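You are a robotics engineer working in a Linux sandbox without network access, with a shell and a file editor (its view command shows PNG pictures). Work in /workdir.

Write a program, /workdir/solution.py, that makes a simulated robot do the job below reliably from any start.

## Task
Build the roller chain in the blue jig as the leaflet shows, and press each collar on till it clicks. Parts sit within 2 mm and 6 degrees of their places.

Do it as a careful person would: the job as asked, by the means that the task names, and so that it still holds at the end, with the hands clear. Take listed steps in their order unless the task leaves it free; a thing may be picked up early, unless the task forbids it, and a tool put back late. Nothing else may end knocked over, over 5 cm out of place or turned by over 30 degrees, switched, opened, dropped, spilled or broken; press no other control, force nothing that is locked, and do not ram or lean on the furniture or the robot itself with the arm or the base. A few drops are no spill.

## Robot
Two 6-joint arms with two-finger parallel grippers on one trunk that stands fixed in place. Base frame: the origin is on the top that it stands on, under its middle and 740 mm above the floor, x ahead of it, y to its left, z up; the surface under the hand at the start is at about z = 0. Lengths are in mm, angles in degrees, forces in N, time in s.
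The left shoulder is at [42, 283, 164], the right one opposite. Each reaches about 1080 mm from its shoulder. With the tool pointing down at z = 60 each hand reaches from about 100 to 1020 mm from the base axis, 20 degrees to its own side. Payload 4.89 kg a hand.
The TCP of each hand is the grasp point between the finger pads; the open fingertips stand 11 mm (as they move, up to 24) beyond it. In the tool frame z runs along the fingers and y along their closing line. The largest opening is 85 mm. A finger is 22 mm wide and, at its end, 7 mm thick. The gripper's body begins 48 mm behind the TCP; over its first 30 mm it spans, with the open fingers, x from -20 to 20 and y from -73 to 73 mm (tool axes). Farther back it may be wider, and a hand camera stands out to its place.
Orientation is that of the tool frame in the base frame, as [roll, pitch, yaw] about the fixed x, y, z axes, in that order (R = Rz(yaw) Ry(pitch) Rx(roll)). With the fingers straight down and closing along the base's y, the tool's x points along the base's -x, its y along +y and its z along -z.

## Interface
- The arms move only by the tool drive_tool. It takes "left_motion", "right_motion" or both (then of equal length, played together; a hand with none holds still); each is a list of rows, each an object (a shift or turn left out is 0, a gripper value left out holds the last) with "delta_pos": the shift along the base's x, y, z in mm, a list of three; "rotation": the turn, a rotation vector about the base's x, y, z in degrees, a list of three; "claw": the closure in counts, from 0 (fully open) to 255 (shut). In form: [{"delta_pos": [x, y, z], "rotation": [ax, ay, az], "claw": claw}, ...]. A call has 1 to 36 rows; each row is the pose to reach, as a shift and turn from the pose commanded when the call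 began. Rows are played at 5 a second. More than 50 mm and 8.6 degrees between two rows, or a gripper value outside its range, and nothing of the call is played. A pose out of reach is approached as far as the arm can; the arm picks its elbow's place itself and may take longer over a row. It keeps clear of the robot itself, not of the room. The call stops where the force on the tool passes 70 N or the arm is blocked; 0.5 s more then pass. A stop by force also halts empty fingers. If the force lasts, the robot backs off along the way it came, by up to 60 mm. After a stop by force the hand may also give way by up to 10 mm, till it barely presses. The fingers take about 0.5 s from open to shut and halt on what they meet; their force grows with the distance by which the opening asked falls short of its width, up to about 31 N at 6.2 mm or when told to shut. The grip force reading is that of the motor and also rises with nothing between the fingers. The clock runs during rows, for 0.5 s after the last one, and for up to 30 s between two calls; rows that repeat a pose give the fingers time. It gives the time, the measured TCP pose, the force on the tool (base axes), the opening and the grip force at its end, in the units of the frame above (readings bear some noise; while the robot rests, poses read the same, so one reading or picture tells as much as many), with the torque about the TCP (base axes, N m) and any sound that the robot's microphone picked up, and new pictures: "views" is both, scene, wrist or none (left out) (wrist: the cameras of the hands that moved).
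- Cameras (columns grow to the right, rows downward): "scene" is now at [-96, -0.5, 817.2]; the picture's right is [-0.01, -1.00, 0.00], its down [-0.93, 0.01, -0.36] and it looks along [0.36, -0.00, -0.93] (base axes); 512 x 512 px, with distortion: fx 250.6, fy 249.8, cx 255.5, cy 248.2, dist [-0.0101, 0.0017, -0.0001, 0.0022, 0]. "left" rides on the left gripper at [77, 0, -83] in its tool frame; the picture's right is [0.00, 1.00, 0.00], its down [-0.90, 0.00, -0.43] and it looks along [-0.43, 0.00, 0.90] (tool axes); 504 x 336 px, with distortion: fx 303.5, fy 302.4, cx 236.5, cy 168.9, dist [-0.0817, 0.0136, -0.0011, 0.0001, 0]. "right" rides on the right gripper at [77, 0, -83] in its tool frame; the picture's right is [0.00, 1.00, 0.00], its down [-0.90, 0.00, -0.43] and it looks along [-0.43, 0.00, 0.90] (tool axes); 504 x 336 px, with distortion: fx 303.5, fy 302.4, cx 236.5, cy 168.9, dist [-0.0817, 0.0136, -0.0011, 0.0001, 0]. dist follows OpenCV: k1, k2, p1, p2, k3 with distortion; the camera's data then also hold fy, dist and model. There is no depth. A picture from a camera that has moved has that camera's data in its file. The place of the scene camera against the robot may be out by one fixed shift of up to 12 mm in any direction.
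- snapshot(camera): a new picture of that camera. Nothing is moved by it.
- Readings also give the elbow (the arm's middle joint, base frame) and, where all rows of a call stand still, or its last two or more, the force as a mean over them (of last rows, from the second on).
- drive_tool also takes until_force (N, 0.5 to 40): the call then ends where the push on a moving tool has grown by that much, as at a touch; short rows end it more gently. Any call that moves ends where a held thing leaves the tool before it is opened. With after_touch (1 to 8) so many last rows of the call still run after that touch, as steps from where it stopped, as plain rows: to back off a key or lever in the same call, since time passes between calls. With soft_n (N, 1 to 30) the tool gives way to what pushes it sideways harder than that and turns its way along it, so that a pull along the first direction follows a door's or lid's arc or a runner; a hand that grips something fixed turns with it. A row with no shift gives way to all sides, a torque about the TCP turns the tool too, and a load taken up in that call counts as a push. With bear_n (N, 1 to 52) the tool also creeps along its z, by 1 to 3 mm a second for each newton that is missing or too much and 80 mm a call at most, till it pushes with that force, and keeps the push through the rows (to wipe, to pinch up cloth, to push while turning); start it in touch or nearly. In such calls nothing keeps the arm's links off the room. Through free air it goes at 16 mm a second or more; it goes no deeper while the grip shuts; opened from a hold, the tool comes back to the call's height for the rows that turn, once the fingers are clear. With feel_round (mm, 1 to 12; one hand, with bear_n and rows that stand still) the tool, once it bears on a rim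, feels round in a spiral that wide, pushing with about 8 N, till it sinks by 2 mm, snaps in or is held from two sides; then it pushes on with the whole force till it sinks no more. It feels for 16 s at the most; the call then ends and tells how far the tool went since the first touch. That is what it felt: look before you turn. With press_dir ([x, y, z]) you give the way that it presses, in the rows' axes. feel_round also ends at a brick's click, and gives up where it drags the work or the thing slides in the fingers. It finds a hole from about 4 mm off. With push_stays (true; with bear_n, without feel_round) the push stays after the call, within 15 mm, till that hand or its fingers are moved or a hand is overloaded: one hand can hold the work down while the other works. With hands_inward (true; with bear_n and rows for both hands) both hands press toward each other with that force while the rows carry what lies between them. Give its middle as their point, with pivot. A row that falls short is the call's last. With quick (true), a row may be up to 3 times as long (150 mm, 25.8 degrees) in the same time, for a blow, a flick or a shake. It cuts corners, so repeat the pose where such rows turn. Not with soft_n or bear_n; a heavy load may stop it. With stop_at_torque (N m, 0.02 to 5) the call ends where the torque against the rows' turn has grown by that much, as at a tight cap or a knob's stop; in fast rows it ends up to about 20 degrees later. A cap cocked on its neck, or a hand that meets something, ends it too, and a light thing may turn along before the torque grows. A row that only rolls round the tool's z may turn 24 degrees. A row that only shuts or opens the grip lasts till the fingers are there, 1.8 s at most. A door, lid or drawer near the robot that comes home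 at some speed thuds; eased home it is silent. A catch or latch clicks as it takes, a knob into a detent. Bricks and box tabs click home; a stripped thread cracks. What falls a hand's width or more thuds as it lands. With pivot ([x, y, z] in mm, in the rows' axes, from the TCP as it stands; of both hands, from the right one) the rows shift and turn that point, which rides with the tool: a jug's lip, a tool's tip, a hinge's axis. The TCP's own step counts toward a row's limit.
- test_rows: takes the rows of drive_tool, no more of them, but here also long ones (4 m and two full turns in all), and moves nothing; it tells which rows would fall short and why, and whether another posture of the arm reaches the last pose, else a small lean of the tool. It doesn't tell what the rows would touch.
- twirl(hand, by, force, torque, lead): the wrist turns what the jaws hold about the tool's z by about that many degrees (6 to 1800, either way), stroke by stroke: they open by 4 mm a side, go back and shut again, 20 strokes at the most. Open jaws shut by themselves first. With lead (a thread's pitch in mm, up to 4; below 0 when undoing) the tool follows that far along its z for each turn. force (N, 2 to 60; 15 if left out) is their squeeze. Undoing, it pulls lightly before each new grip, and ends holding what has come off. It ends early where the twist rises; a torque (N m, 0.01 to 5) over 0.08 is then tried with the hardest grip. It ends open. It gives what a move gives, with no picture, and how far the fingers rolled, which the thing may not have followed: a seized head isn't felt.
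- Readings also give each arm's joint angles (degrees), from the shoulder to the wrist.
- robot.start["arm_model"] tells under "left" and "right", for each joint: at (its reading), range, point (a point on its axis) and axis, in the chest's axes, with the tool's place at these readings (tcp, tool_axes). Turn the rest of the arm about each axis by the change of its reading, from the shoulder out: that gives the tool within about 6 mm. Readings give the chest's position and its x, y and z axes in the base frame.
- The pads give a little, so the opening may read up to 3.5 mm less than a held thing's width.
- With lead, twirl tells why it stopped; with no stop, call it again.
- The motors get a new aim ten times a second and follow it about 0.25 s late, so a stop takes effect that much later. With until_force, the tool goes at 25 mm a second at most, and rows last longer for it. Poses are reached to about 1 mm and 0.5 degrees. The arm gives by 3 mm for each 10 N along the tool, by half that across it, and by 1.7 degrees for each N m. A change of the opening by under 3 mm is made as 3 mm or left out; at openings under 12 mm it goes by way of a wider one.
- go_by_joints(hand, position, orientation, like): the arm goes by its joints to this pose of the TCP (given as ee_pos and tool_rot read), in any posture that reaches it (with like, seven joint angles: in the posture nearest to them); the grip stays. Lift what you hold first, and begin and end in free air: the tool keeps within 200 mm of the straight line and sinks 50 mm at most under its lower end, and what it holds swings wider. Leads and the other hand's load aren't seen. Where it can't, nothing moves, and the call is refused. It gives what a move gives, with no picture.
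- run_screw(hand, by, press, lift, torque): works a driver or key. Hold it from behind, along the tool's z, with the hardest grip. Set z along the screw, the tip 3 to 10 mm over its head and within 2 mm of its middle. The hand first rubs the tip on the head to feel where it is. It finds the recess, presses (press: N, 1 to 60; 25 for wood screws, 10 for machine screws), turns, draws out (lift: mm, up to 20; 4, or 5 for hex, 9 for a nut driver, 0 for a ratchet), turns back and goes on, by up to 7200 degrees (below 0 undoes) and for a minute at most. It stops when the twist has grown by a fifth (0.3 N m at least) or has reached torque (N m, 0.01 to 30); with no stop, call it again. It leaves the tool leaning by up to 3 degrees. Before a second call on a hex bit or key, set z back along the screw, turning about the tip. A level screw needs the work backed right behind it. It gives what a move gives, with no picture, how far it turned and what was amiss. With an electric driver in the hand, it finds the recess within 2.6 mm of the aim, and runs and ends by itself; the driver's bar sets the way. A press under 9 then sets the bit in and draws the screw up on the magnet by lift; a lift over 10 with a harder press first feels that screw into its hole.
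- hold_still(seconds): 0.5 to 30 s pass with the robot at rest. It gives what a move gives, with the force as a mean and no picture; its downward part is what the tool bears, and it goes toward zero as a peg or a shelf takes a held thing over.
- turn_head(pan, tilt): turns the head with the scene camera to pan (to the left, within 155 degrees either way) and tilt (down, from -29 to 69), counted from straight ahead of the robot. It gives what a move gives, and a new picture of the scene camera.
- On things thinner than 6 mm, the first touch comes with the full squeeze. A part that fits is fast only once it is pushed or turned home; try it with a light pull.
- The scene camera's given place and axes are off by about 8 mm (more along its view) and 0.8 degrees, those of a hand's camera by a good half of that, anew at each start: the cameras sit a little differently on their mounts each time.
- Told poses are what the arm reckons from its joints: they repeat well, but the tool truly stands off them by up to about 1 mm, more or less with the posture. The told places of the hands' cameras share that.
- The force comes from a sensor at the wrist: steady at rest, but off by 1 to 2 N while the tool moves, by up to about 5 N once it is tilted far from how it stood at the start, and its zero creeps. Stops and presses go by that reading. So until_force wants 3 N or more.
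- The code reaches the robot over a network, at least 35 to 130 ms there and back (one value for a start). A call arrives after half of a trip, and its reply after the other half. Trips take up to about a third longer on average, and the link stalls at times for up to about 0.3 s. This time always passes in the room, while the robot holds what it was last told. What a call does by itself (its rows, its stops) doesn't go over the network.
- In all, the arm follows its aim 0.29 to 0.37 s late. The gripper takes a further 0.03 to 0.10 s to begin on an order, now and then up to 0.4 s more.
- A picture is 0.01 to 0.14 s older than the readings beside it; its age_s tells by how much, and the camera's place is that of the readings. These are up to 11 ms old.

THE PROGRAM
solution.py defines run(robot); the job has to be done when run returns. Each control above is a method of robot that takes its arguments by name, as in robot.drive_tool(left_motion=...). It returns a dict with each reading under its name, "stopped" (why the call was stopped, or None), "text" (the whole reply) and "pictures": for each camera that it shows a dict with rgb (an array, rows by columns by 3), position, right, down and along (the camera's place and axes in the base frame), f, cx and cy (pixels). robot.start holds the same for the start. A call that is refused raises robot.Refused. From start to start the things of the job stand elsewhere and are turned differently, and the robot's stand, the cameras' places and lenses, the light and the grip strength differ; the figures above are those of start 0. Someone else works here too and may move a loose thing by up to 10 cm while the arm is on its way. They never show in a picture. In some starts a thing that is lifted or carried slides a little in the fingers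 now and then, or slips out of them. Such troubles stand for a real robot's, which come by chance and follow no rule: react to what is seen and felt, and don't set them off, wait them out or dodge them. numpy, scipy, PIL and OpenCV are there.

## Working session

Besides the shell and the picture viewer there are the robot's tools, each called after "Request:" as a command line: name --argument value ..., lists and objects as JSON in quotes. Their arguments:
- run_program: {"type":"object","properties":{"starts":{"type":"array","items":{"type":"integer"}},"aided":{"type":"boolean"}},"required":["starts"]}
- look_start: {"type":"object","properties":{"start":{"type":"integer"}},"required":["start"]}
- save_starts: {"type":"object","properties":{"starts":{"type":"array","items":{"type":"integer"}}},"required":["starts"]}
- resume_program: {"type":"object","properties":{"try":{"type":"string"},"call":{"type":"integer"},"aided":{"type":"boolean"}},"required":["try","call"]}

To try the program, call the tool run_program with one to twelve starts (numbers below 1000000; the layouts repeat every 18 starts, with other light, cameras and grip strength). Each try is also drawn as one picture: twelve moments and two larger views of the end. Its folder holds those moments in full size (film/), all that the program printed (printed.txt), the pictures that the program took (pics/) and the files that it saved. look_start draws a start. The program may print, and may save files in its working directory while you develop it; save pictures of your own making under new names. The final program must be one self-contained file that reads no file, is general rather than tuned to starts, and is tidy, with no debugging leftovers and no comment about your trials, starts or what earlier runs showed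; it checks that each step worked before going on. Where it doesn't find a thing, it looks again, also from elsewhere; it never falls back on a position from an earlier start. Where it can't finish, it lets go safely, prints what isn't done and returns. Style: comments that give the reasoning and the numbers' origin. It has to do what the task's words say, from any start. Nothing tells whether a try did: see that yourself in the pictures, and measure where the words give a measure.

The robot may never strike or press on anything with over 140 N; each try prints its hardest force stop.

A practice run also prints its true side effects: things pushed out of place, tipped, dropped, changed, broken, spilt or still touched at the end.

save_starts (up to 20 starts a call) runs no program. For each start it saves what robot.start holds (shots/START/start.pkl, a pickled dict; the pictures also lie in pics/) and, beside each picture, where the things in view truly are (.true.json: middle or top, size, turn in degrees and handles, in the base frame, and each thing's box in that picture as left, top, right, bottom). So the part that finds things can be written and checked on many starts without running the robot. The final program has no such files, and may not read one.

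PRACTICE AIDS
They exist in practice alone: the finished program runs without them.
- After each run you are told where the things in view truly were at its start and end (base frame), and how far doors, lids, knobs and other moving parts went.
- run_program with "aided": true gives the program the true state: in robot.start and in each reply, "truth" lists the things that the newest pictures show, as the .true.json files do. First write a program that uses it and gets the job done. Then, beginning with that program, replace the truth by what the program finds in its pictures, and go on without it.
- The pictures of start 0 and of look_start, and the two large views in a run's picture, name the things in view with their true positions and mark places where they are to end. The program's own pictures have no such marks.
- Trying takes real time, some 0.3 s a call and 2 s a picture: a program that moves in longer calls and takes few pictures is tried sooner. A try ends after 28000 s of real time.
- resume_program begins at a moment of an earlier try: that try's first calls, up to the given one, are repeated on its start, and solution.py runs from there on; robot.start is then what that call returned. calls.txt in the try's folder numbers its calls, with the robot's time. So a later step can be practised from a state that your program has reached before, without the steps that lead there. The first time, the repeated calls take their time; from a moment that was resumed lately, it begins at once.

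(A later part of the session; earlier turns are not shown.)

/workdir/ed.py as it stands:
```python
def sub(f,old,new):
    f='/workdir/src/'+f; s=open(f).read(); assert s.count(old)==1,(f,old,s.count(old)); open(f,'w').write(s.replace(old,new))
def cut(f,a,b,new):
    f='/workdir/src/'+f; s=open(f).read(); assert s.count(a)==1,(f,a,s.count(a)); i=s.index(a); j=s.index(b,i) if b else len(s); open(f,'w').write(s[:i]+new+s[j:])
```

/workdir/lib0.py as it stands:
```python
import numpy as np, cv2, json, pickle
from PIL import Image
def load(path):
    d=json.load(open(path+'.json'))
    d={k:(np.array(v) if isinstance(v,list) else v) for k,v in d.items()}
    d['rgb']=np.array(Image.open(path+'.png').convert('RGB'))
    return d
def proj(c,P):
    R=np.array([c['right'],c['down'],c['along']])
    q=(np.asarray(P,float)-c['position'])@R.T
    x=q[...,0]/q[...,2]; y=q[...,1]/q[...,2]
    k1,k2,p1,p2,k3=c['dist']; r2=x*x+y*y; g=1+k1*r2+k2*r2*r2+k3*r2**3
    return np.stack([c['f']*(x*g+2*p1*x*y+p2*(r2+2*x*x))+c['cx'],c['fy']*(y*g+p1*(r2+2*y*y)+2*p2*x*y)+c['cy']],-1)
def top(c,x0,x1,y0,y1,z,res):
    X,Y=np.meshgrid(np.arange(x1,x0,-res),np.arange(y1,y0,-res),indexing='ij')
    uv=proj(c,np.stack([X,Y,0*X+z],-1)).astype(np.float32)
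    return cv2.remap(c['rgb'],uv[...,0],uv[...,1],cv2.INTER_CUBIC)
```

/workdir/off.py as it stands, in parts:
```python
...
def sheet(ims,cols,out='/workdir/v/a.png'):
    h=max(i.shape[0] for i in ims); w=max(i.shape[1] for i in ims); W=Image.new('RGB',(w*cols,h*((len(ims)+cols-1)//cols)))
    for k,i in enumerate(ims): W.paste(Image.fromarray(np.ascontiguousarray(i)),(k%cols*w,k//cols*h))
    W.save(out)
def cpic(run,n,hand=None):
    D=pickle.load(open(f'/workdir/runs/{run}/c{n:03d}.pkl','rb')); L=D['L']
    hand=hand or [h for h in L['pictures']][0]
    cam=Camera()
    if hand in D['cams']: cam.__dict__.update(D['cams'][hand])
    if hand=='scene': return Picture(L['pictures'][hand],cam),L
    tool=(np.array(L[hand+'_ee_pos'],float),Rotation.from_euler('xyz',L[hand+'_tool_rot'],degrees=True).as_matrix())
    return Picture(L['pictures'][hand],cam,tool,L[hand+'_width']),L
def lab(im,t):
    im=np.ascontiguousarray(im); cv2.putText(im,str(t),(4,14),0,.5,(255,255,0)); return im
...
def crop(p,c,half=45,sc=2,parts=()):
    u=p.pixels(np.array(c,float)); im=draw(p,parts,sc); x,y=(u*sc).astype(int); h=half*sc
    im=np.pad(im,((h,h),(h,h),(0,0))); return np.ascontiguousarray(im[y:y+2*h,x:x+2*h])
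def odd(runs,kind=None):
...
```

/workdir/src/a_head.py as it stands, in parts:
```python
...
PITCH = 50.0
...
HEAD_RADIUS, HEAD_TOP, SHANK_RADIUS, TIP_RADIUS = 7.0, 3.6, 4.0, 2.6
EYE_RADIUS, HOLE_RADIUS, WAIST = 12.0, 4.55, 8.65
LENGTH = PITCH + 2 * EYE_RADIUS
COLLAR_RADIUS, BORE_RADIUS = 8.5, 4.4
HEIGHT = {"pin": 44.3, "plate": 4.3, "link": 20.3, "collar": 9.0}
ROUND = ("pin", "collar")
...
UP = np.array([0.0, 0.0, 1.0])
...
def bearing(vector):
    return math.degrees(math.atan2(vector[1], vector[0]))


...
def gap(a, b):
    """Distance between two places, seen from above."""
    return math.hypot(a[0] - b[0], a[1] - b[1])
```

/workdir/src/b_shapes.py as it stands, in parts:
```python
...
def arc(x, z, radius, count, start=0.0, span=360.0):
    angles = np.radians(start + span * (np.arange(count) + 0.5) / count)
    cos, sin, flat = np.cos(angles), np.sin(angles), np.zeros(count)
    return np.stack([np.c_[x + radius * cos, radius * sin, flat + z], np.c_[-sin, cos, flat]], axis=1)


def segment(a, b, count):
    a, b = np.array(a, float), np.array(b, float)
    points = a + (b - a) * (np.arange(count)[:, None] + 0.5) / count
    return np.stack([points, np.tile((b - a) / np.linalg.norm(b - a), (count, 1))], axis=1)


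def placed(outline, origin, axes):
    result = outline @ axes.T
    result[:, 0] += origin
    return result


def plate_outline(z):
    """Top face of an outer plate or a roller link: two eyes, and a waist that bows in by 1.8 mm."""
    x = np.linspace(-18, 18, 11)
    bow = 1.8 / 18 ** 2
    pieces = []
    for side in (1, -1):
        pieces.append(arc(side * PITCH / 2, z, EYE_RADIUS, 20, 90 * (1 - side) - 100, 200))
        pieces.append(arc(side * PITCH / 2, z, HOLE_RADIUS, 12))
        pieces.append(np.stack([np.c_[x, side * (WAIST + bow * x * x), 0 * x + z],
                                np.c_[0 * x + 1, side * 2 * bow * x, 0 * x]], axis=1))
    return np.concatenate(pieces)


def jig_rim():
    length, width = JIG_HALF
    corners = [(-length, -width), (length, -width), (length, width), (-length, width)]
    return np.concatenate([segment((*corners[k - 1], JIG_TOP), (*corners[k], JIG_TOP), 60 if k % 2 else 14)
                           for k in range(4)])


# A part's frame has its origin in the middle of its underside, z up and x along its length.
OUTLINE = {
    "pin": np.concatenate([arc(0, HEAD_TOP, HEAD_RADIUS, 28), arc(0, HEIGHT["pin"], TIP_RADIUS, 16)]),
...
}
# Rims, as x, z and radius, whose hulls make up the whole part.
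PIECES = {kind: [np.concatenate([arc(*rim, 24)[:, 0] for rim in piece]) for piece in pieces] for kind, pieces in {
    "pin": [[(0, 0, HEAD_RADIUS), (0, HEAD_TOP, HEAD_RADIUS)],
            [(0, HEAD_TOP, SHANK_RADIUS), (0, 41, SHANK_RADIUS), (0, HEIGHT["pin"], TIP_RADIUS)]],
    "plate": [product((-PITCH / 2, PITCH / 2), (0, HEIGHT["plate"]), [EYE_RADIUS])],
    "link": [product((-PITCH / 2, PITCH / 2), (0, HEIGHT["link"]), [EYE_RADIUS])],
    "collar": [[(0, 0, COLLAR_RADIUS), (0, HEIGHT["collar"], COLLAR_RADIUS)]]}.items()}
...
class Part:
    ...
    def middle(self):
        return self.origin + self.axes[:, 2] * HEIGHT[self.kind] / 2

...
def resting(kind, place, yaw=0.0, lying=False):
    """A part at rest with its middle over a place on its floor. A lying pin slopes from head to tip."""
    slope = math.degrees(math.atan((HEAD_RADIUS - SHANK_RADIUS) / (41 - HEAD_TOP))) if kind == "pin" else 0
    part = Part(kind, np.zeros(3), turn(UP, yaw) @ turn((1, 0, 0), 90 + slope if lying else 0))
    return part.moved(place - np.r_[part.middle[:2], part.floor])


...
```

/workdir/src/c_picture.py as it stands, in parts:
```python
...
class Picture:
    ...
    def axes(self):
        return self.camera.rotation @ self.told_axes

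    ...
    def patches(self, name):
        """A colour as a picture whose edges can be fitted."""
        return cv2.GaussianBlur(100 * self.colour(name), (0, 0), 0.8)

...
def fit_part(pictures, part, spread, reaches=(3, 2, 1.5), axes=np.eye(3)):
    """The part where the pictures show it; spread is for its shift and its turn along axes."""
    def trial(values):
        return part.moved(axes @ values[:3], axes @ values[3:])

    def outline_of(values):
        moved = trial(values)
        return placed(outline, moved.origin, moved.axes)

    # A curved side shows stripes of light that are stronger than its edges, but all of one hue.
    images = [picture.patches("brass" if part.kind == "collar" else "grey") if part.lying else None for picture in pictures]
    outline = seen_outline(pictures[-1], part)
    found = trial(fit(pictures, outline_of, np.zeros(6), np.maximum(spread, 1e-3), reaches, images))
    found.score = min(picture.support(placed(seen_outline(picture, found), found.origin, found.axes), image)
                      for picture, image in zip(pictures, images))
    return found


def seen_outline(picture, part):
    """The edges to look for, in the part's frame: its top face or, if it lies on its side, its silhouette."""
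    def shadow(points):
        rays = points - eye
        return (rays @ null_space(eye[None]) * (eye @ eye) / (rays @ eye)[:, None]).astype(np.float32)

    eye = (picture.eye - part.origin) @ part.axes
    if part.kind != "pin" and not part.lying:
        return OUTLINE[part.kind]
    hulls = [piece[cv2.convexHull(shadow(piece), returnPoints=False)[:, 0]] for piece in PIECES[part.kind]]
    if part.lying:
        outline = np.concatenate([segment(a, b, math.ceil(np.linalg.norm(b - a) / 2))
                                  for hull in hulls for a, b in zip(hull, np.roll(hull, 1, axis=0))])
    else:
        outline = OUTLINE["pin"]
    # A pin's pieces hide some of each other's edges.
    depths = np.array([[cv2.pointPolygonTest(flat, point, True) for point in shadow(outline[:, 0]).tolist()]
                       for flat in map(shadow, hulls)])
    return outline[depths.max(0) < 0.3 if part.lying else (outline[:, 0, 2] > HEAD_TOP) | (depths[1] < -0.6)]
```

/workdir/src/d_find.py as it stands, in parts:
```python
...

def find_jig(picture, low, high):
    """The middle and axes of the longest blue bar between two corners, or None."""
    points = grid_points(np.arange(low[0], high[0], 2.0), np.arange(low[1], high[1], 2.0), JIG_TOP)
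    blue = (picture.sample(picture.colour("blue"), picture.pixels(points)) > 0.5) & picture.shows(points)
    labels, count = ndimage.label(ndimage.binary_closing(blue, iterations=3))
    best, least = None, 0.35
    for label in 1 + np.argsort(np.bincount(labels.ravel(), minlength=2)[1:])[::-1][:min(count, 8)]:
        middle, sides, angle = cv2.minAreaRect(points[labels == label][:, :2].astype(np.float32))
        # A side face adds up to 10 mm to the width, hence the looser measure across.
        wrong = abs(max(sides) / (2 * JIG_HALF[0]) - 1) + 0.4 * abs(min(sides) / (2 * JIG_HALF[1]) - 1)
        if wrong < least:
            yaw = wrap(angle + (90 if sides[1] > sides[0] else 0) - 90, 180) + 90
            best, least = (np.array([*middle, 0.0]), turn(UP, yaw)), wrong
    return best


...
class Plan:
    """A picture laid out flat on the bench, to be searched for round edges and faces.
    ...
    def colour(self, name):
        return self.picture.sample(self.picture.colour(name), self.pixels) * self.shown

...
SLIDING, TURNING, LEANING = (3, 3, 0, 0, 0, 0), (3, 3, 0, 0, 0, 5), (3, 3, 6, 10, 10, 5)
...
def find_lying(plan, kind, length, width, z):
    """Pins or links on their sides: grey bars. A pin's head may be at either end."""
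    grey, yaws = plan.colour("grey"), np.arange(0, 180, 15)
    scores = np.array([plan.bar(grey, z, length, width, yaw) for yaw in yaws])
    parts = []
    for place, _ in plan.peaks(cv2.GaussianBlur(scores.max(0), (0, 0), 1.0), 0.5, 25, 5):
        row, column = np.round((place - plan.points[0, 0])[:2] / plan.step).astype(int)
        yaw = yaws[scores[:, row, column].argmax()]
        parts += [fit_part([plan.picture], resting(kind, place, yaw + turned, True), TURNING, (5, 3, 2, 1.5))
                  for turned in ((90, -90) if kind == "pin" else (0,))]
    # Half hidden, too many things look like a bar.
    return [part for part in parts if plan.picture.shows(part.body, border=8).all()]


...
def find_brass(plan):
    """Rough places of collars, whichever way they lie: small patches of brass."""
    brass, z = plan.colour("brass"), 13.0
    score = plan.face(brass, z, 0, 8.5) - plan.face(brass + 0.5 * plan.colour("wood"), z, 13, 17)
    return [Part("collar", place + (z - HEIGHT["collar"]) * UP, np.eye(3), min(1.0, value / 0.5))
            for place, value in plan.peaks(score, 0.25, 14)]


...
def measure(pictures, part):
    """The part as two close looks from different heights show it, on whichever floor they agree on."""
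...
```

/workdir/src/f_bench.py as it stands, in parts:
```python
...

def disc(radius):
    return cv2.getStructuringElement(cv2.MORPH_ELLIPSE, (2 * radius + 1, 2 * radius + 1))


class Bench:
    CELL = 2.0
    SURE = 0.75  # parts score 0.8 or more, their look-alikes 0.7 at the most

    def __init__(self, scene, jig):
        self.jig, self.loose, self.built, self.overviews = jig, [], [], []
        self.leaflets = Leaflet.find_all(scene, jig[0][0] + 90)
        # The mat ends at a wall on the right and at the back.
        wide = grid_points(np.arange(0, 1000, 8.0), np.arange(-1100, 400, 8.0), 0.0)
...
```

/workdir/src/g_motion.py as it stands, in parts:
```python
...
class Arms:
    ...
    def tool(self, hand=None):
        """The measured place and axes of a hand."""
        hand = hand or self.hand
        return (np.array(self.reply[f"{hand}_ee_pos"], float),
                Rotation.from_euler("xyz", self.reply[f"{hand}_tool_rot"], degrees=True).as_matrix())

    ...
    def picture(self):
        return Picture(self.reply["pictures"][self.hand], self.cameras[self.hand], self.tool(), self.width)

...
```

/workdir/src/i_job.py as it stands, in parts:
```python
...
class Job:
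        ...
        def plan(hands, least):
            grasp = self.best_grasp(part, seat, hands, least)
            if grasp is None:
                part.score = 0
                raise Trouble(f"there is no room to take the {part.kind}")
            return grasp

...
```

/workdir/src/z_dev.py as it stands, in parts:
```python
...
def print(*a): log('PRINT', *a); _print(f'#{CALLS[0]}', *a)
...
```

View /workdir/v/a.png

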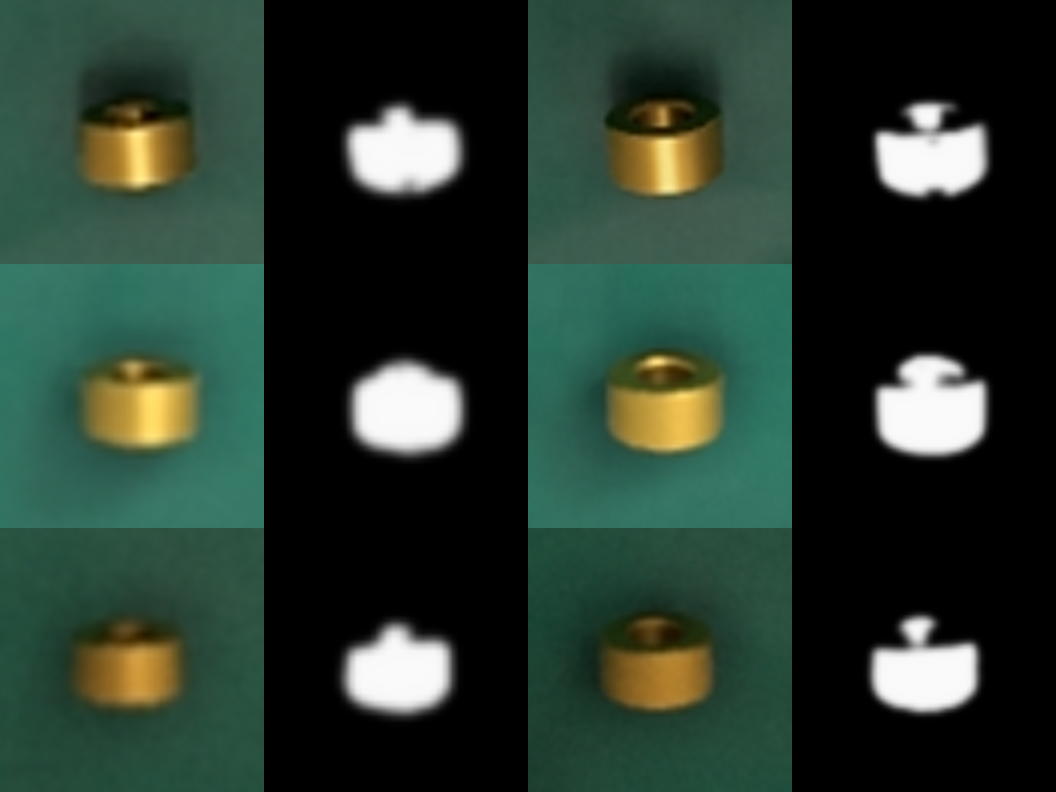

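```bash
cd /workdir && cat > t15.py <<'EOF'
from off import *
ims=[]
for run,n,p,t in odd(['011_start0','011_start7','011_start11','011_start17'],'link'):
    d=np.linalg.norm(p.eye-t['centre'])
    if d>330: continue
    print(run,n,t['centre'],t['tilt'],t['yaw'],round(d))
    ims.append(lab(crop(p,t['centre'],60,2),f'{run[9:]} {n}'))
sheet(ims[:20],5)
EOF
python3 t15.py
```

```text
011_start0 56 [133.0, -75.0, 12.0] 90 -48.0 234
011_start0 103 [133.0, -75.0, 12.0] 90 -48.0 326
011_start0 104 [133.0, -75.0, 12.0] 90 -48.0 262
011_start7 51 [356.0, 1.0, 12.0] 90 -170.0 286
011_start7 52 [356.0, 1.0, 12.0] 90 -170.0 182
011_start7 95 [214.0, -16.0, 41.0] 82 0.0 253
011_start7 96 [214.0, -16.0, 41.0] 82 0.0 157
011_start7 97 [214.0, -16.0, 41.0] 82 0.0 279
011_start7 105 [214.0, -16.0, 41.0] 82 0.0 246
011_start7 105 [356.0, 1.0, 12.0] 90 -170.0 321
011_start7 109 [214.0, -16.0, 41.0] 82 0.0 251
011_start7 109 [356.0, 1.0, 12.0] 90 -170.0 280
011_start7 110 [214.0, -16.0, 41.0] 82 0.0 155
011_start7 110 [356.0, 1.0, 12.0] 90 -170.0 189
011_start11 54 [371.0, -314.0, 12.0] 90 -161.0 288
011_start11 55 [371.0, -314.0, 12.0] 90 -161.0 184
011_start11 135 [371.0, -314.0, 12.0] 90 -161.0 294
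011_start11 145 [371.0, -314.0, 12.0] 90 -161.0 327
011_start11 154 [371.0, -314.0, 12.0] 90 -161.0 293
011_start11 155 [371.0, -314.0, 12.0] 90 -161.0 283
011_start11 156 [371.0, -314.0, 12.0] 90 -161.0 192
011_start11 163 [371.0, -314.0, 12.0] 90 -161.0 315
011_start11 164 [371.0, -314.0, 12.0] 90 -161.0 286
011_start11 173 [371.0, -314.0, 12.0] 90 -161.0 303
011_start17 58 [294.0, -427.0, 12.0] 90 123.0 285
011_start17 59 [357.0, -395.0, 12.0] 90 122.0 173
011_start17 75 [366.0, -391.0, 12.0] 90 123.0 272
011_start17 115 [222.0, -31.0, 20.0] 93 -30.0 278
011_start17 116 [222.0, -31.0, 20.0] 93 -30.0 175
011_start17 117 [222.0, -31.0, 20.0] 93 -30.0 276
011_start17 118 [222.0, -31.0, 20.0] 93 -30.0 189
011_start17 125 [222.0, -31.0, 20.0] 93 -30.0 267
011_start17 126 [222.0, -31.0, 20.0] 93 -30.0 281
011_start17 127 [222.0, -31.0, 20.0] 93 -30.0 190
011_start17 129 [222.0, -31.0, 20.0] 93 -30.0 316
011_start17 137 [222.0, -31.0, 20.0] 93 -30.0 296
011_start17 138 [222.0, -31.0, 20.0] 93 -30.0 310
```

View /workdir/v/a.png

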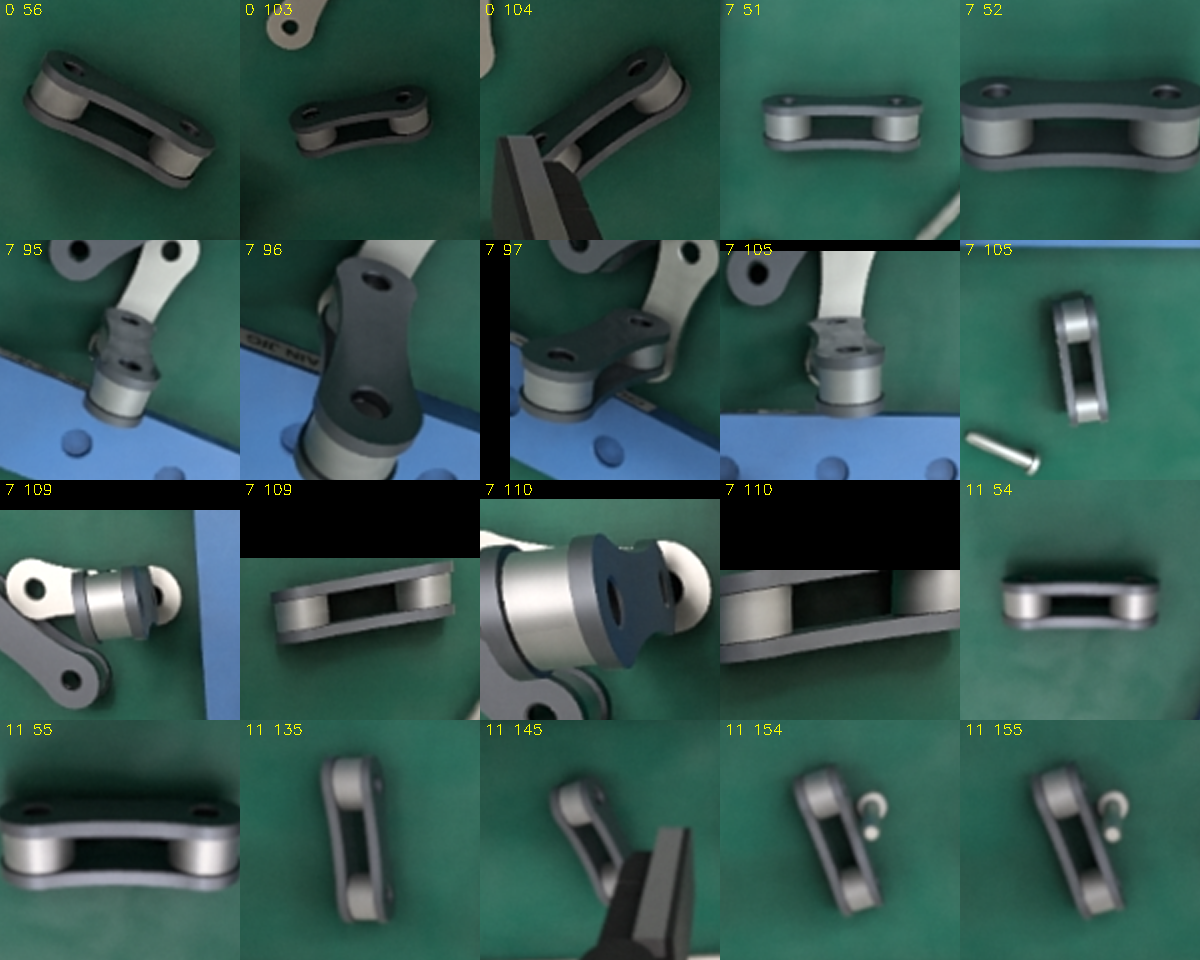

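```bash
cd /workdir && for s in 11 7 17; do echo == $s; grep -v '^   #' runs/011_start$s/log.txt | grep -v '^  ' | grep -E 'plate' | grep -vE 'look_at.*190|run_path' | sed -E 's/.size.*yaw/yaw/; s/, .foot_top_z.*//' | cut -c1-210; done
```

```text
== 11
#86 look_at (plate[327.7, -531.6, 18.2] y-71 l0 s0.94, G(right [327.7, -531.6, 40.8, -70.9, 0.0] o31 c0 E), 90.00) -> (pic, plate[327.8, -531.5, 18.2] y109 l0 s0.90)
#86 measure  -> plate[327.8, -531.5, 18.2] y109 l0 s0.90
#89 take (plate[327.3, -531.8, 18.2] y-71 l0 s0.96, None) -> plate[-0.1, 0.0, 23.2] y-0 l180 s0.90 G(right [327.8, -531.5, 40.8, 289.0, 0.0] o31 c0 E)
TRUTH {'name': 'outer plate', 'centre': [312.0, -490.0, 11.0], yaw': -71.0, 'tilt': 14
#95 look_at (plate[312.0, -488.5, 15.9] y-71 l8 s0.98, G(right [312.0, -488.5, 36.5, -71.0, 0.0] o31 c22 rough), 90.00) -> (pic, plate[312.2, -488.5, 13.8] y-71 l11 s0.96)
#95 measure  -> plate[312.3, -488.8, 13.2] y-71 l12 s0.96
#99 take (plate[312.2, -488.5, 15.9] y-71 l7 s0.98, None) RAISED Trouble('the fingers closed to 18 mm, not 24')
#102 look_at (plate[369.4, -517.4, 18.2] y-71 l0 s0.94, G(right [369.4, -517.4, 40.8, -71.0, 0.0] o31 c21 E), 90.00) -> (pic, plate[369.4, -517.4, 18.2] y109 l0 s0.90)
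#102 measure  -> plate[369.4, -517.4, 18.2] y109 l0 s0.89
#105 take (plate[369.1, -517.5, 18.2] y-71 l0 s0.90, None) -> plate[0.5, 0.0, 22.2] y0 l180 s0.89 G(right [369.4, -517.4, 40.8, 289.0, 0.0] o31 c0 E)
TRUTH {'name': 'outer plate', 'centre': [187.0, -220.0, 2.0], yaw': 180.0, 'tilt': 180
#111 look_at (plate[187.2, -219.8, 2.2] y-0 l0 s0.94, G(right [214.3, -219.9, 25.2, -0.2, 5.0] o33 c42 rough), 90.00) -> (pic, plate[187.5, -219.5, 2.2] y0 l0 s0.91)
#111 measure  -> plate[187.5, -219.6, 2.2] y-0 l0 s0.91
#115 take (plate[187.2, -219.9, 2.2] y-0 l0 s0.95, None) RAISED Trouble('the fingers closed to 0 mm, not 24')
#175 look_at (plate[313.6, -486.6, 18.2] y-68 l0 s0.90, G(right [313.6, -486.6, 40.8, -68.1, 0.0] o31 c3 E), 90.00) -> (pic, plate[314.3, -487.6, 13.5] y-68 l11 s0.94)
#175 measure  -> plate[314.2, -487.6, 13.4] y-68 l11 s0.94
#179 take (plate[313.5, -486.6, 17.3] y-68 l7 s0.98, None) RAISED Trouble('the fingers closed to 18 mm, not 24')
== 7
#55 look_at (plate[391.9, -285.1, 18.2] y-72 l0 s0.99, G(right [391.9, -285.1, 40.8, -71.8, 0.0] o31 c0 E), 90.00) -> (pic, plate[391.6, -285.0, 18.2] y108 l0 s0.93)
#55 measure  -> plate[391.7, -285.1, 18.2] y108 l0 s0.92
#58 take (plate[391.3, -284.3, 18.2] y-72 l0 s0.93, None) -> plate[0.2, 0.0, 23.1] y-0 l180 s0.92 G(right [391.7, -285.1, 40.8, 288.2, 0.0] o31 c0 E)
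TRUTH {'name': 'outer plate', 'centre': [378.0, -245.0, 11.0], yaw': -73.0, 'tilt': 15
#64 look_at (plate[377.5, -244.4, 15.9] y107 l8 s1.00, G(right [376.9, -242.6, 37.4, 286.9, -5.0] o31 c15 rough), 90.00) -> (pic, plate[377.4, -245.0, 12.6] y-73 l13 s0.98)
#64 measure  -> plate[377.5, -245.1, 12.3] y-73 l14 s0.98
#67 take (plate[377.4, -244.9, 14.6] y-73 l10 s1.00, None) -> plate[-24.0, 0.0, 14.2] y-180 l166 s0.98 G(right [370.5, -221.9, 26.6, -73.2, 0.0] o33 c32 rough)
TRUTH {'name': 'outer plate', 'centre': [389.0, -140.0, 2.0], yaw': -73.0, 'tilt': 0
#74 look_at (plate[388.9, -139.7, 2.2] y-73 l0 s0.98, G(right [388.9, -139.7, 24.8, -73.2, 0.0] o31 c0 E), 90.00) -> (pic, plate[388.7, -139.7, 2.2] y-73 l0 s0.93)
#74 measure  -> plate[388.8, -139.7, 2.2] y-73 l0 s0.93
#77 take (plate[389.0, -139.8, 2.2] y-73 l0 s0.99, None) -> plate[-0.1, 0.0, 22.9] y-180 l180 s0.93 G(right [388.8, -139.7, 24.8, -73.1, 0.0] o31 c0 E)
TRUTH {'name': 'outer plate', 'centre': [192.0, -13.0, 4.0], yaw': 175.0, 'tilt': 175
#84 look_at (plate[192.2, -13.2, 2.2] y175 l0 s0.88, G(right [217.1, -15.2, 24.4, 175.4, 0.0] o33 c30 rough), 90.00) RAISED Trouble("the plate isn't where it was")
#84 take (plate[192.4, -13.0, 2.2] y175 l0 s0.85, None) RAISED Trouble("the plate isn't where it was")
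#125 look_at (plate[349.8, -298.8, 18.2] y108 l0 s0.99, G(left [349.8, -298.8, 40.8, 288.4, 0.0] o31 c0 E), 90.00) -> (pic, plate[349.8, -298.7, 18.2] y108 l0 s0.97)
#125 measure  -> plate[349.8, -298.7, 18.2] y108 l0 s0.96
#128 take (plate[349.8, -298.4, 18.2] y108 l0 s0.97, None) -> plate[0.6, 0.0, 22.6] y-0 l180 s0.96 G(left [349.8, -298.7, 40.8, 288.3, 0.0] o31 c0 E)
TRUTH {'name': 'outer plate', 'centre': [343.0, -273.0, 15.0], yaw': -73.0, 'tilt': 17
#134 look_at (plate[342.2, -272.8, 17.7] y107 l14 s1.00, G(left [342.2, -272.8, 38.3, 287.4, 0.0] o31 c0 rough), 90.00) -> (pic, plate[342.4, -273.0, 16.7] y-73 l16 s0.97)
#134 measure  -> plate[342.4, -273.0, 16.8] y-73 l15 s0.97
#134 take (plate[342.2, -273.1, 16.9] y107 l12 s1.00, None) RAISED Trouble('there is no room to take the plate')
== 17
#75 look_at (plate[299.1, -267.2, 18.2] y-70 l0 s0.96, G(right [299.1, -267.2, 40.8, -69.8, 0.0] o31 c0 E), 90.00) -> (pic, plate[299.1, -267.3, 18.2] y110 l0 s0.92)
#75 measure  -> plate[299.1, -267.3, 18.2] y110 l0 s0.92
#78 take (plate[299.7, -266.7, 18.2] y-70 l0 s0.97, None) -> plate[-0.1, 0.0, 22.5] y-0 l180 s0.92 G(right [299.1, -267.3, 40.8, 290.2, 0.0] o31 c0 E)
TRUTH {'name': 'outer plate', 'centre': [284.0, -224.0, 19.0], yaw': -71.0, 'tilt': 2
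#88 look_at (plate[283.9, -224.5, 18.1] y-71 l0 s0.99, G(left [283.9, -224.5, 40.8, -71.0, 0.0] o31 c0 E), 90.00) -> (pic, plate[283.9, -224.6, 18.1] y109 l0 s0.97)
#88 measure  -> plate[283.9, -224.6, 18.1] y109 l0 s0.98
#91 take (plate[282.5, -224.6, 18.6] y109 l5 s0.97, None) -> plate[-0.3, 0.0, 22.9] y0 l180 s0.98 G(left [283.9, -224.6, 40.8, 289.1, 0.0] o31 c0 E)
TRUTH {'name': 'outer plate', 'centre': [147.0, -188.0, 2.0], yaw': -71.0, 'tilt': 0
#98 look_at (plate[147.2, -187.5, 2.2] y-71 l0 s1.00, G(left [147.2, -187.5, 24.8, -71.0, 0.0] o31 c0 E), 90.00) -> (pic, plate[147.1, -187.5, 2.2] y-71 l0 s0.97)
#98 measure  -> plate[147.2, -187.5, 2.2] y-71 l0 s0.97
#101 take (plate[147.2, -187.5, 2.2] y109 l0 s1.00, None) -> plate[0.1, 0.0, 22.9] y180 l180 s0.97 G(left [147.2, -187.5, 24.8, -71.0, 0.0] o31 c0 E)
TRUTH {'name': 'outer plate', 'centre': [228.0, -64.0, 12.0], yaw': -85.0, 'tilt': 90
#149 look_at (plate[258.6, -282.2, 18.1] y-70 l0 s0.98, G(left [258.6, -282.2, 40.8, -69.8, 0.0] o31 c0 E), 90.00) -> (pic, plate[258.6, -281.7, 18.2] y110 l0 s0.96)
#149 measure  -> plate[258.6, -281.8, 18.1] y110 l0 s0.93
#152 take (plate[258.2, -282.6, 18.2] y-70 l0 s0.96, None) -> plate[-0.4, 0.0, 22.3] y0 l180 s0.93 G(left [258.6, -281.8, 40.8, 290.2, 0.0] o31 c0 E)
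TRUTH {'name': 'outer plate', 'centre': [249.0, -258.0, 15.0], yaw': -70.0, 'tilt': 17
#158 look_at (plate[249.1, -257.6, 16.4] y110 l13 s1.00, G(left [249.1, -257.6, 37.0, 290.4, 0.0] o31 c45 rough), 90.00) -> (pic, plate[249.0, -257.3, 15.7] y-70 l16 s0.99)
#158 measure  -> plate[249.1, -257.6, 15.1] y-70 l17 s0.99
#158 take (plate[249.2, -257.5, 16.5] y110 l15 s1.00, None) RAISED Trouble('there is no room to take the plate')
```

```bash
cd /workdir && grep -E '^   #(9[5-9]|11[1-5]|17[5-9]) ' runs/011_start11/log.txt | cut -c1-150; cat > t16.py <<'EOF'
from off import *
ims=[]
for run,n in [('011_start11',95),('011_start11',111),('011_start7',84),('011_start7',134),('011_start17',158),('011_start17',108)]:
    try: p,L=cpic(run,n)
    except Exception as e: print(e); continue
    ims.append(lab(cv2.resize(p.data['rgb'],None,fx=.78,fy=.78,interpolation=cv2.INTER_AREA),f'{run[9:]} {n}'))
sheet(ims,3)
EOF
python3 t16.py
```

```text
   #95 t301 r n5 [312.2, -488.4, 90.0] y-71 w30.8   PIC
   #96 t304 r n6 [306.8, -470.8, 49.8] y-71 w34.1   
   #97 t306 r n6 [306.6, -470.7, 31.3] y-71 w34.1 F[0.1, 1.1, 0.8]  
   #98 t308 r n4 [307.1, -471.2, 32.9] y-71 w18.5   
   #99 t310 r n4 [307.2, -471.2, 33.0] y-71 w33.2   
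   #111 t338 r n5 [187.7, -200.3, 90.1] y-0 w33.2   PIC
   #112 t342 r n6 [215.0, -219.8, 43.9] y-0 w33.2   
   #113 t344 r n6 [215.5, -219.7, 25.1] y-0 w33.2 F[-0.3, 0.4, -0.2]  
   #114 t346 r n4 [215.4, -219.8, 28.4] y-0 w0.0   
   #115 t348 r n4 [215.4, -219.8, 28.4] y-0 w32.8   
   #175 t495 r n5 [313.7, -485.6, 90.4] y-68 w31.2   PIC
   #176 t498 r n5 [305.8, -466.7, 48.4] y-68 w31.2   
   #177 t500 r n6 [306.2, -467.0, 28.9] y-68 w31.2 F[-0.4, 1.0, 0.3]  
   #178 t502 r n4 [306.6, -467.3, 32.3] y-68 w18.5   
   #179 t504 r n4 [306.6, -467.3, 32.4] y-68 w32.8   
```

View /workdir/v/a.png

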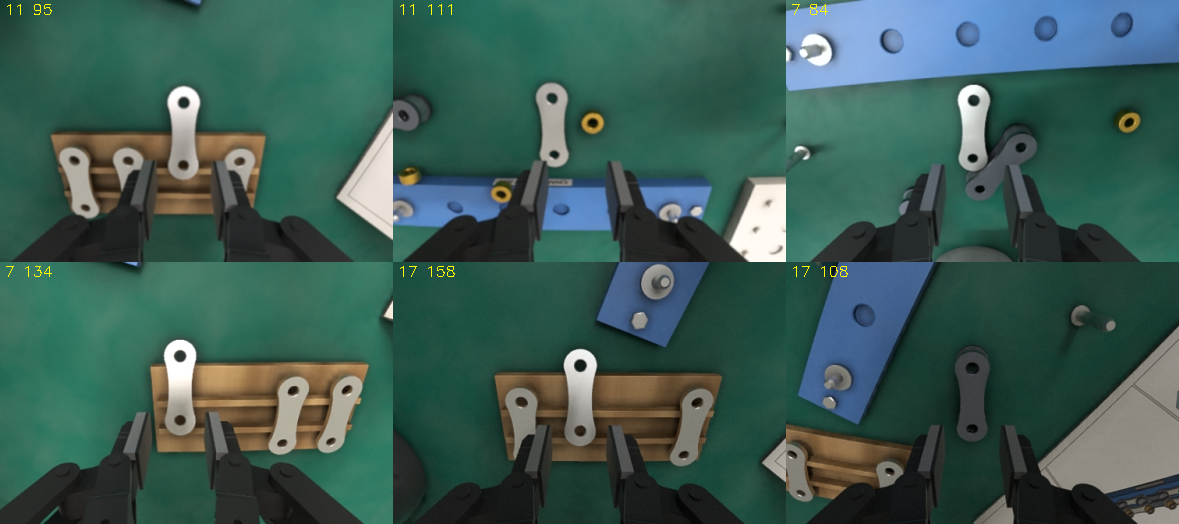

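```bash
cd /workdir && cp -r src src_bak2 && python3 - <<'EOF'
from ed import *
cut('b_shapes.py','def plate_outline(z):','def jig_rim():','''def plate_contour():
    """Round an outer plate or a roller link, anticlockwise: two eyes, and a waist that bows in by 1.8 mm."""
    x = np.linspace(18, -18, 11)
    bow = 1.8 / 18 ** 2
    waist = np.stack([np.c_[x, WAIST + bow * x * x, 0 * x], np.c_[0 * x - 1, -2 * bow * x, 0 * x]], axis=1)
    half = np.concatenate([arc(PITCH / 2, 0, EYE_RADIUS, 20, -100, 200), waist])
    return np.concatenate([half, half * (-1, -1, 1)])


def raised(outline, z):
    return placed(outline, z * UP, np.eye(3))


''')
cut('b_shapes.py','OUTLINE = {','# Rims, as x','''CONTOUR = {"plate": plate_contour(), "link": plate_contour(), "collar": arc(0, 0, COLLAR_RADIUS, 32)}
HOLES = {kind: [arc(x, 0, HOLE_RADIUS, 12) for x in (-PITCH / 2, PITCH / 2)] for kind in ("plate", "link")}
HOLES["collar"] = [arc(0, 0, BORE_RADIUS, 12)]
OUTLINE = {kind: raised(np.concatenate([CONTOUR[kind], *HOLES[kind]]), HEIGHT[kind]) for kind in CONTOUR}
OUTLINE["pin"] = np.concatenate([arc(0, HEAD_TOP, HEAD_RADIUS, 28), arc(0, HEIGHT["pin"], TIP_RADIUS, 16)])
''')
cut('c_picture.py','def seen_outline(picture, part):',None,'''def seen_outline(picture, part):
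    """The edges to look for, in the part's frame: those of its top face, unless it lies on its side."""
    eye = (picture.eye - part.origin) @ part.axes
    if part.kind == "pin":
        return pin_outline(eye, part.lying)
    if not part.lying:
        return OUTLINE[part.kind]
    # The faces now stand upright and mirror the mat, which leaves the near half of the curved side.
    contour, height, thick = CONTOUR[part.kind], HEIGHT[part.kind], HEIGHT["plate"]
    near = contour[(np.cross(contour[:, 1], UP) * (eye - contour[:, 0])).sum(1) > 0.1 * np.linalg.norm(eye)]
    across = contour[:, 0] @ np.cross(UP, eye)
    ends = [segment(end, end + height * UP, 6) for end in contour[[across.argmin(), across.argmax()], 0]]
    window = [raised(near[abs(near[:, 0, 0]) < 14], z) for z in (thick, height - thick) if part.kind == "link"]
    return np.concatenate([near, raised(near, height), *ends, *window])


def pin_outline(eye, lying):
    """A lying pin shows its silhouette, a standing one its tip and what the shank leaves of its head."""
    def shadow(points):
        rays = points - eye
        return (rays @ null_space(eye[None]) * (eye @ eye) / (rays @ eye)[:, None]).astype(np.float32)

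    hulls = [piece[cv2.convexHull(shadow(piece), returnPoints=False)[:, 0]] for piece in PIECES["pin"]]
    outline = OUTLINE["pin"]
    if lying:
        outline = np.concatenate([segment(a, b, math.ceil(np.linalg.norm(b - a) / 2))
                                  for hull in hulls for a, b in zip(hull, np.roll(hull, 1, axis=0))])
    depths = np.array([[cv2.pointPolygonTest(flat, point, True) for point in shadow(outline[:, 0]).tolist()]
                       for flat in map(shadow, hulls)])
    return outline[depths.max(0) < 0.3 if lying else (outline[:, 0, 2] > HEAD_TOP) | (depths[1] < -0.6)]


''')
sub('d_find.py','''    grey, yaws = plan.colour("grey"), np.arange(0, 180, 15)
''','''    grey, yaws = plan.colour("grey"), np.arange(0, 180, 15)
    if kind == "link":
        # Close the window, 12 mm wide, between its two plates.
        grey = cv2.morphologyEx(grey, cv2.MORPH_CLOSE, disc(round(9 / plan.step)))
''')
cut('f_bench.py','def disc(radius):','class Bench:','')
sub('d_find.py','def find_jig(picture, low, high):','''def disc(radius):
    return cv2.getStructuringElement(cv2.MORPH_ELLIPSE, (2 * radius + 1, 2 * radius + 1))


def find_jig(picture, low, high):''')
EOF
grep -n "plate_outline" *.py src/*.py | grep -v solution | head; cat > t17.py <<'EOF'
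from off import *
cases=[('011_start0',69,70),('011_start11',71,72),('011_start17',71,72)]
for run,a,b in cases:
    pa,_=cpic(run,a); pb,L=cpic(run,b); pa.camera=pb.camera
    t=[t for t in L['truth'] if t['name']=='collar' and t['tilt']==90]
    t=min(t,key=lambda t:gap(t['centre'],pb.tool[0]))
    q=min(find_brass(Plan(pb)),key=lambda q:gap(q.middle,t['centre']))
    t0=time.time(); m=measure([pa,pb],q); print(run,t['centre'],t['yaw'],m.middle,round(bearing(m.axes[:,0])),round(m.lean),round(m.score,2),round(time.time()-t0,1))
for run,n,p,t in odd(['011_start0','011_start7','011_start11','011_start17'],'link'):
    d=np.linalg.norm(p.eye-t['centre'])
    if d>330 or t['centre'][2]>14: continue
    pl=Plan(p); F=find_lying(pl,'link',LENGTH,HEIGHT['link'],14.)
    print(run,n,t['centre'],t['yaw'],round(d),[(q.middle.round().tolist(),round(bearing(q.axes[:,0])),round(q.score,2)) for q in F])
EOF
python3 t17.py
```

```text
011_start0 [404.0, -140.0, 8.0] 20.0 [ 403.27 -139.5     8.43] 20 90 0.8 0.5
011_start11 [116.0, -188.0, 9.0] 90.0 [ 115.62 -187.61    8.43] 93 90 0.77 0.5
011_start17 [133.0, 52.0, 9.0] 60.0 [132.25  51.89   8.43] 64 90 0.8 0.5
011_start0 56 [133.0, -75.0, 12.0] -48.0 234 [([134.0, -75.0, 12.0], 132, 0.84)]
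011_start0 103 [133.0, -75.0, 12.0] -48.0 326 [([191.0, -16.0, 12.0], -1, 0.42), ([133.0, -76.0, 12.0], 135, 0.63)]
011_start0 104 [133.0, -75.0, 12.0] -48.0 262 [([189.0, -17.0, 12.0], -1, 0.33)]
011_start7 51 [356.0, 1.0, 12.0] -170.0 286 [([356.0, 1.0, 12.0], 10, 0.91)]
011_start7 52 [356.0, 1.0, 12.0] -170.0 182 [([356.0, -2.0, 12.0], 15, 0.31)]
011_start7 105 [356.0, 1.0, 12.0] -170.0 321 [([356.0, 0.0, 12.0], 11, 0.78), ([433.0, -274.0, 12.0], 107, 0.5)]
011_start7 109 [356.0, 1.0, 12.0] -170.0 280 [([164.0, -31.0, 12.0], 137, 0.42)]
011_start7 110 [356.0, 1.0, 12.0] -170.0 189 []
011_start11 54 [371.0, -314.0, 12.0] -161.0 288 [([372.0, -314.0, 12.0], 18, 0.65)]
011_start11 55 [371.0, -314.0, 12.0] -161.0 184 [([370.0, -313.0, 12.0], 17, 0.45)]
011_start11 135 [371.0, -314.0, 12.0] -161.0 294 [([374.0, -220.0, 12.0], 16, 0.48), ([373.0, -314.0, 12.0], 19, 0.71)]
011_start11 145 [371.0, -314.0, 12.0] -161.0 327 [([266.0, -121.0, 12.0], 86, 0.33)]
011_start11 154 [371.0, -314.0, 12.0] -161.0 293 [([373.0, -220.0, 12.0], 17, 0.41), ([373.0, -314.0, 12.0], 19, 0.58)]
011_start11 155 [371.0, -314.0, 12.0] -161.0 283 [([372.0, -221.0, 12.0], 17, 0.43), ([373.0, -314.0, 12.0], 20, 0.63)]
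011_start11 156 [371.0, -314.0, 12.0] -161.0 192 [([372.0, -220.0, 12.0], 18, 0.35)]
011_start11 163 [371.0, -314.0, 12.0] -161.0 315 [([375.0, -220.0, 12.0], 16, 0.57), ([373.0, -314.0, 12.0], 20, 0.61)]
011_start11 164 [371.0, -314.0, 12.0] -161.0 286 [([374.0, -220.0, 12.0], 15, 0.5), ([373.0, -313.0, 12.0], 20, 0.63)]
011_start11 173 [371.0, -314.0, 12.0] -161.0 303 [([373.0, -313.0, 12.0], 18, 0.53), ([287.0, -550.0, 12.0], 107, 0.45), ([314.0, -488.0, 12.0], 109, 0.46), ([374.0, -221.0, 12.0], 17, 0.41)]
011_start17 58 [294.0, -427.0, 12.0] 123.0 285 [([294.0, -428.0, 12.0], 123, 0.84)]
011_start17 59 [357.0, -395.0, 12.0] 122.0 173 [([357.0, -396.0, 12.0], 122, 0.87)]
011_start17 75 [366.0, -391.0, 12.0] 123.0 272 [([214.0, -301.0, 12.0], 104, 0.28), ([301.0, -270.0, 12.0], 109, 0.34)]
```

```bash
cd /workdir && python3 - <<'EOF'
from ed import *
sub('c_picture.py','''    images = [picture.patches("brass" if part.kind == "collar" else "grey") if part.lying else None for picture in pictures]
''','''    hue = {"collar": "brass", "pin": "grey"}.get(part.kind) if part.lying else None
    images = [picture.patches(hue) if hue else None for picture in pictures]
''')
EOF
python3 t17.py | tail -n +4 | cut -c1-200
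```

```text
011_start0 56 [133.0, -75.0, 12.0] -48.0 234 [([133.0, -76.0, 12.0], 136, 0.48)]
011_start0 103 [133.0, -75.0, 12.0] -48.0 326 [([191.0, -17.0, 12.0], -1, 0.27), ([130.0, -77.0, 12.0], 132, 0.46)]
011_start0 104 [133.0, -75.0, 12.0] -48.0 262 [([186.0, -17.0, 12.0], -1, 0.3)]
011_start7 51 [356.0, 1.0, 12.0] -170.0 286 [([356.0, 1.0, 12.0], 10, 0.93)]
011_start7 52 [356.0, 1.0, 12.0] -170.0 182 [([357.0, -1.0, 12.0], 15, 0.38)]
011_start7 105 [356.0, 1.0, 12.0] -170.0 321 [([358.0, 1.0, 12.0], 10, 0.89), ([433.0, -274.0, 12.0], 106, 0.51)]
011_start7 109 [356.0, 1.0, 12.0] -170.0 280 [([163.0, -31.0, 12.0], 136, 0.45)]
011_start7 110 [356.0, 1.0, 12.0] -170.0 189 []
011_start11 54 [371.0, -314.0, 12.0] -161.0 288 [([371.0, -314.0, 12.0], 19, 0.89)]
011_start11 55 [371.0, -314.0, 12.0] -161.0 184 [([371.0, -312.0, 12.0], 15, 0.37)]
011_start11 135 [371.0, -314.0, 12.0] -161.0 294 [([375.0, -219.0, 12.0], 19, 0.38), ([371.0, -314.0, 12.0], 19, 0.89)]
011_start11 145 [371.0, -314.0, 12.0] -161.0 327 [([267.0, -122.0, 12.0], 87, 0.36)]
011_start11 154 [371.0, -314.0, 12.0] -161.0 293 [([374.0, -220.0, 12.0], 17, 0.36), ([371.0, -314.0, 12.0], 19, 0.84)]
011_start11 155 [371.0, -314.0, 12.0] -161.0 283 [([375.0, -220.0, 12.0], 17, 0.35), ([371.0, -314.0, 12.0], 19, 0.87)]
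011_start11 156 [371.0, -314.0, 12.0] -161.0 192 [([372.0, -220.0, 12.0], 17, 0.26), ([380.0, -306.0, 12.0], -1, 0.33)]
011_start11 163 [371.0, -314.0, 12.0] -161.0 315 [([372.0, -220.0, 12.0], 18, 0.46), ([371.0, -314.0, 12.0], 19, 0.85)]
011_start11 164 [371.0, -314.0, 12.0] -161.0 286 [([374.0, -219.0, 12.0], 17, 0.35), ([371.0, -314.0, 12.0], 19, 0.87)]
011_start11 173 [371.0, -314.0, 12.0] -161.0 303 [([371.0, -314.0, 12.0], 19, 0.92), ([288.0, -550.0, 12.0], 107, 0.31), ([314.0, -489.0, 12.0], 109, 0.3), ([373.0, -221.0, 12.0], 18, 0.38)]
011_start17 58 [294.0, -427.0, 12.0] 123.0 285 [([293.0, -427.0, 12.0], 123, 0.88)]
011_start17 59 [357.0, -395.0, 12.0] 122.0 173 [([357.0, -396.0, 12.0], 122, 0.88)]
011_start17 75 [366.0, -391.0, 12.0] 123.0 272 [([214.0, -301.0, 12.0], 106, 0.3), ([301.0, -270.0, 12.0], 109, 0.29)]
```

```bash
cd /workdir && python3 - <<'EOF'
from ed import *
sub('c_picture.py','''    # A curved side shows stripes of light that are stronger than its edges, but all of one hue.
    hue = {"collar": "brass", "pin": "grey"}.get(part.kind) if part.lying else None
    images = [picture.patches(hue) if hue else None for picture in pictures]
''','''    def hues(picture):
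        """A round side shows stripes of light that are stronger than its edges, but all of one hue."""
        patches = picture.patches("brass" if part.kind == "collar" else "grey")
        return patches if part.kind in ROUND else np.dstack([picture.smooth, patches])

    images = [hues(picture) if part.lying else None for picture in pictures]
''')
sub('d_find.py','''        parts += [fit_part([plan.picture], resting(kind, place, yaw + turned, True), TURNING, (5, 3, 2, 1.5))
                  for turned in ((90, -90) if kind == "pin" else (0,))]
''','''        turns = (90, -90) if kind == "pin" else (-5, 0, 5)
        parts.append(max((fit_part([plan.picture], resting(kind, place, yaw + turned, True), TURNING, (5, 3, 2, 1.5))
                          for turned in turns), key=lambda part: part.score))
''')
EOF
python3 t17.py | tail -n +4 | cut -c1-200
```

```text
011_start0 56 [133.0, -75.0, 12.0] -48.0 234 [([133.0, -75.0, 12.0], 132, 0.94)]
011_start0 103 [133.0, -75.0, 12.0] -48.0 326 [([191.0, -18.0, 12.0], 3, 0.38), ([133.0, -76.0, 12.0], 136, 0.69)]
011_start0 104 [133.0, -75.0, 12.0] -48.0 262 [([190.0, -18.0, 12.0], 3, 0.37)]
011_start7 51 [356.0, 1.0, 12.0] -170.0 286 [([357.0, 1.0, 12.0], 11, 0.97)]
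011_start7 52 [356.0, 1.0, 12.0] -170.0 182 [([357.0, -4.0, 12.0], 10, 0.58)]
011_start7 105 [356.0, 1.0, 12.0] -170.0 321 [([356.0, 0.0, 12.0], 10, 0.92), ([433.0, -274.0, 12.0], 106, 0.6)]
011_start7 109 [356.0, 1.0, 12.0] -170.0 280 [([162.0, -30.0, 12.0], 138, 0.56)]
011_start7 110 [356.0, 1.0, 12.0] -170.0 189 []
011_start11 54 [371.0, -314.0, 12.0] -161.0 288 [([372.0, -314.0, 12.0], 18, 1.0)]
011_start11 55 [371.0, -314.0, 12.0] -161.0 184 [([369.0, -310.0, 12.0], 19, 0.54)]
011_start11 135 [371.0, -314.0, 12.0] -161.0 294 [([375.0, -219.0, 12.0], 17, 0.55), ([372.0, -313.0, 12.0], 19, 0.97)]
011_start11 145 [371.0, -314.0, 12.0] -161.0 327 [([267.0, -122.0, 12.0], 87, 0.39)]
011_start11 154 [371.0, -314.0, 12.0] -161.0 293 [([373.0, -220.0, 12.0], 20, 0.53), ([373.0, -313.0, 12.0], 19, 0.84)]
011_start11 155 [371.0, -314.0, 12.0] -161.0 283 [([372.0, -220.0, 12.0], 18, 0.53), ([373.0, -314.0, 12.0], 19, 0.87)]
011_start11 156 [371.0, -314.0, 12.0] -161.0 192 [([377.0, -306.0, 12.0], 2, 0.41)]
011_start11 163 [371.0, -314.0, 12.0] -161.0 315 [([375.0, -219.0, 12.0], 17, 0.61), ([373.0, -313.0, 12.0], 19, 0.89)]
011_start11 164 [371.0, -314.0, 12.0] -161.0 286 [([374.0, -220.0, 12.0], 20, 0.57), ([373.0, -313.0, 12.0], 19, 0.89)]
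011_start11 173 [371.0, -314.0, 12.0] -161.0 303 [([373.0, -313.0, 12.0], 19, 0.89), ([288.0, -550.0, 12.0], 106, 0.45), ([314.0, -488.0, 12.0], 110, 0.47), ([372.0, -221.0, 12.0], 19, 0.51)]
011_start17 58 [294.0, -427.0, 12.0] 123.0 285 [([294.0, -428.0, 12.0], 123, 0.96)]
011_start17 59 [357.0, -395.0, 12.0] 122.0 173 [([357.0, -397.0, 12.0], 122, 0.89)]
011_start17 75 [366.0, -391.0, 12.0] 123.0 272 [([214.0, -301.0, 12.0], 112, 0.4), ([301.0, -270.0, 12.0], 110, 0.37)]
```

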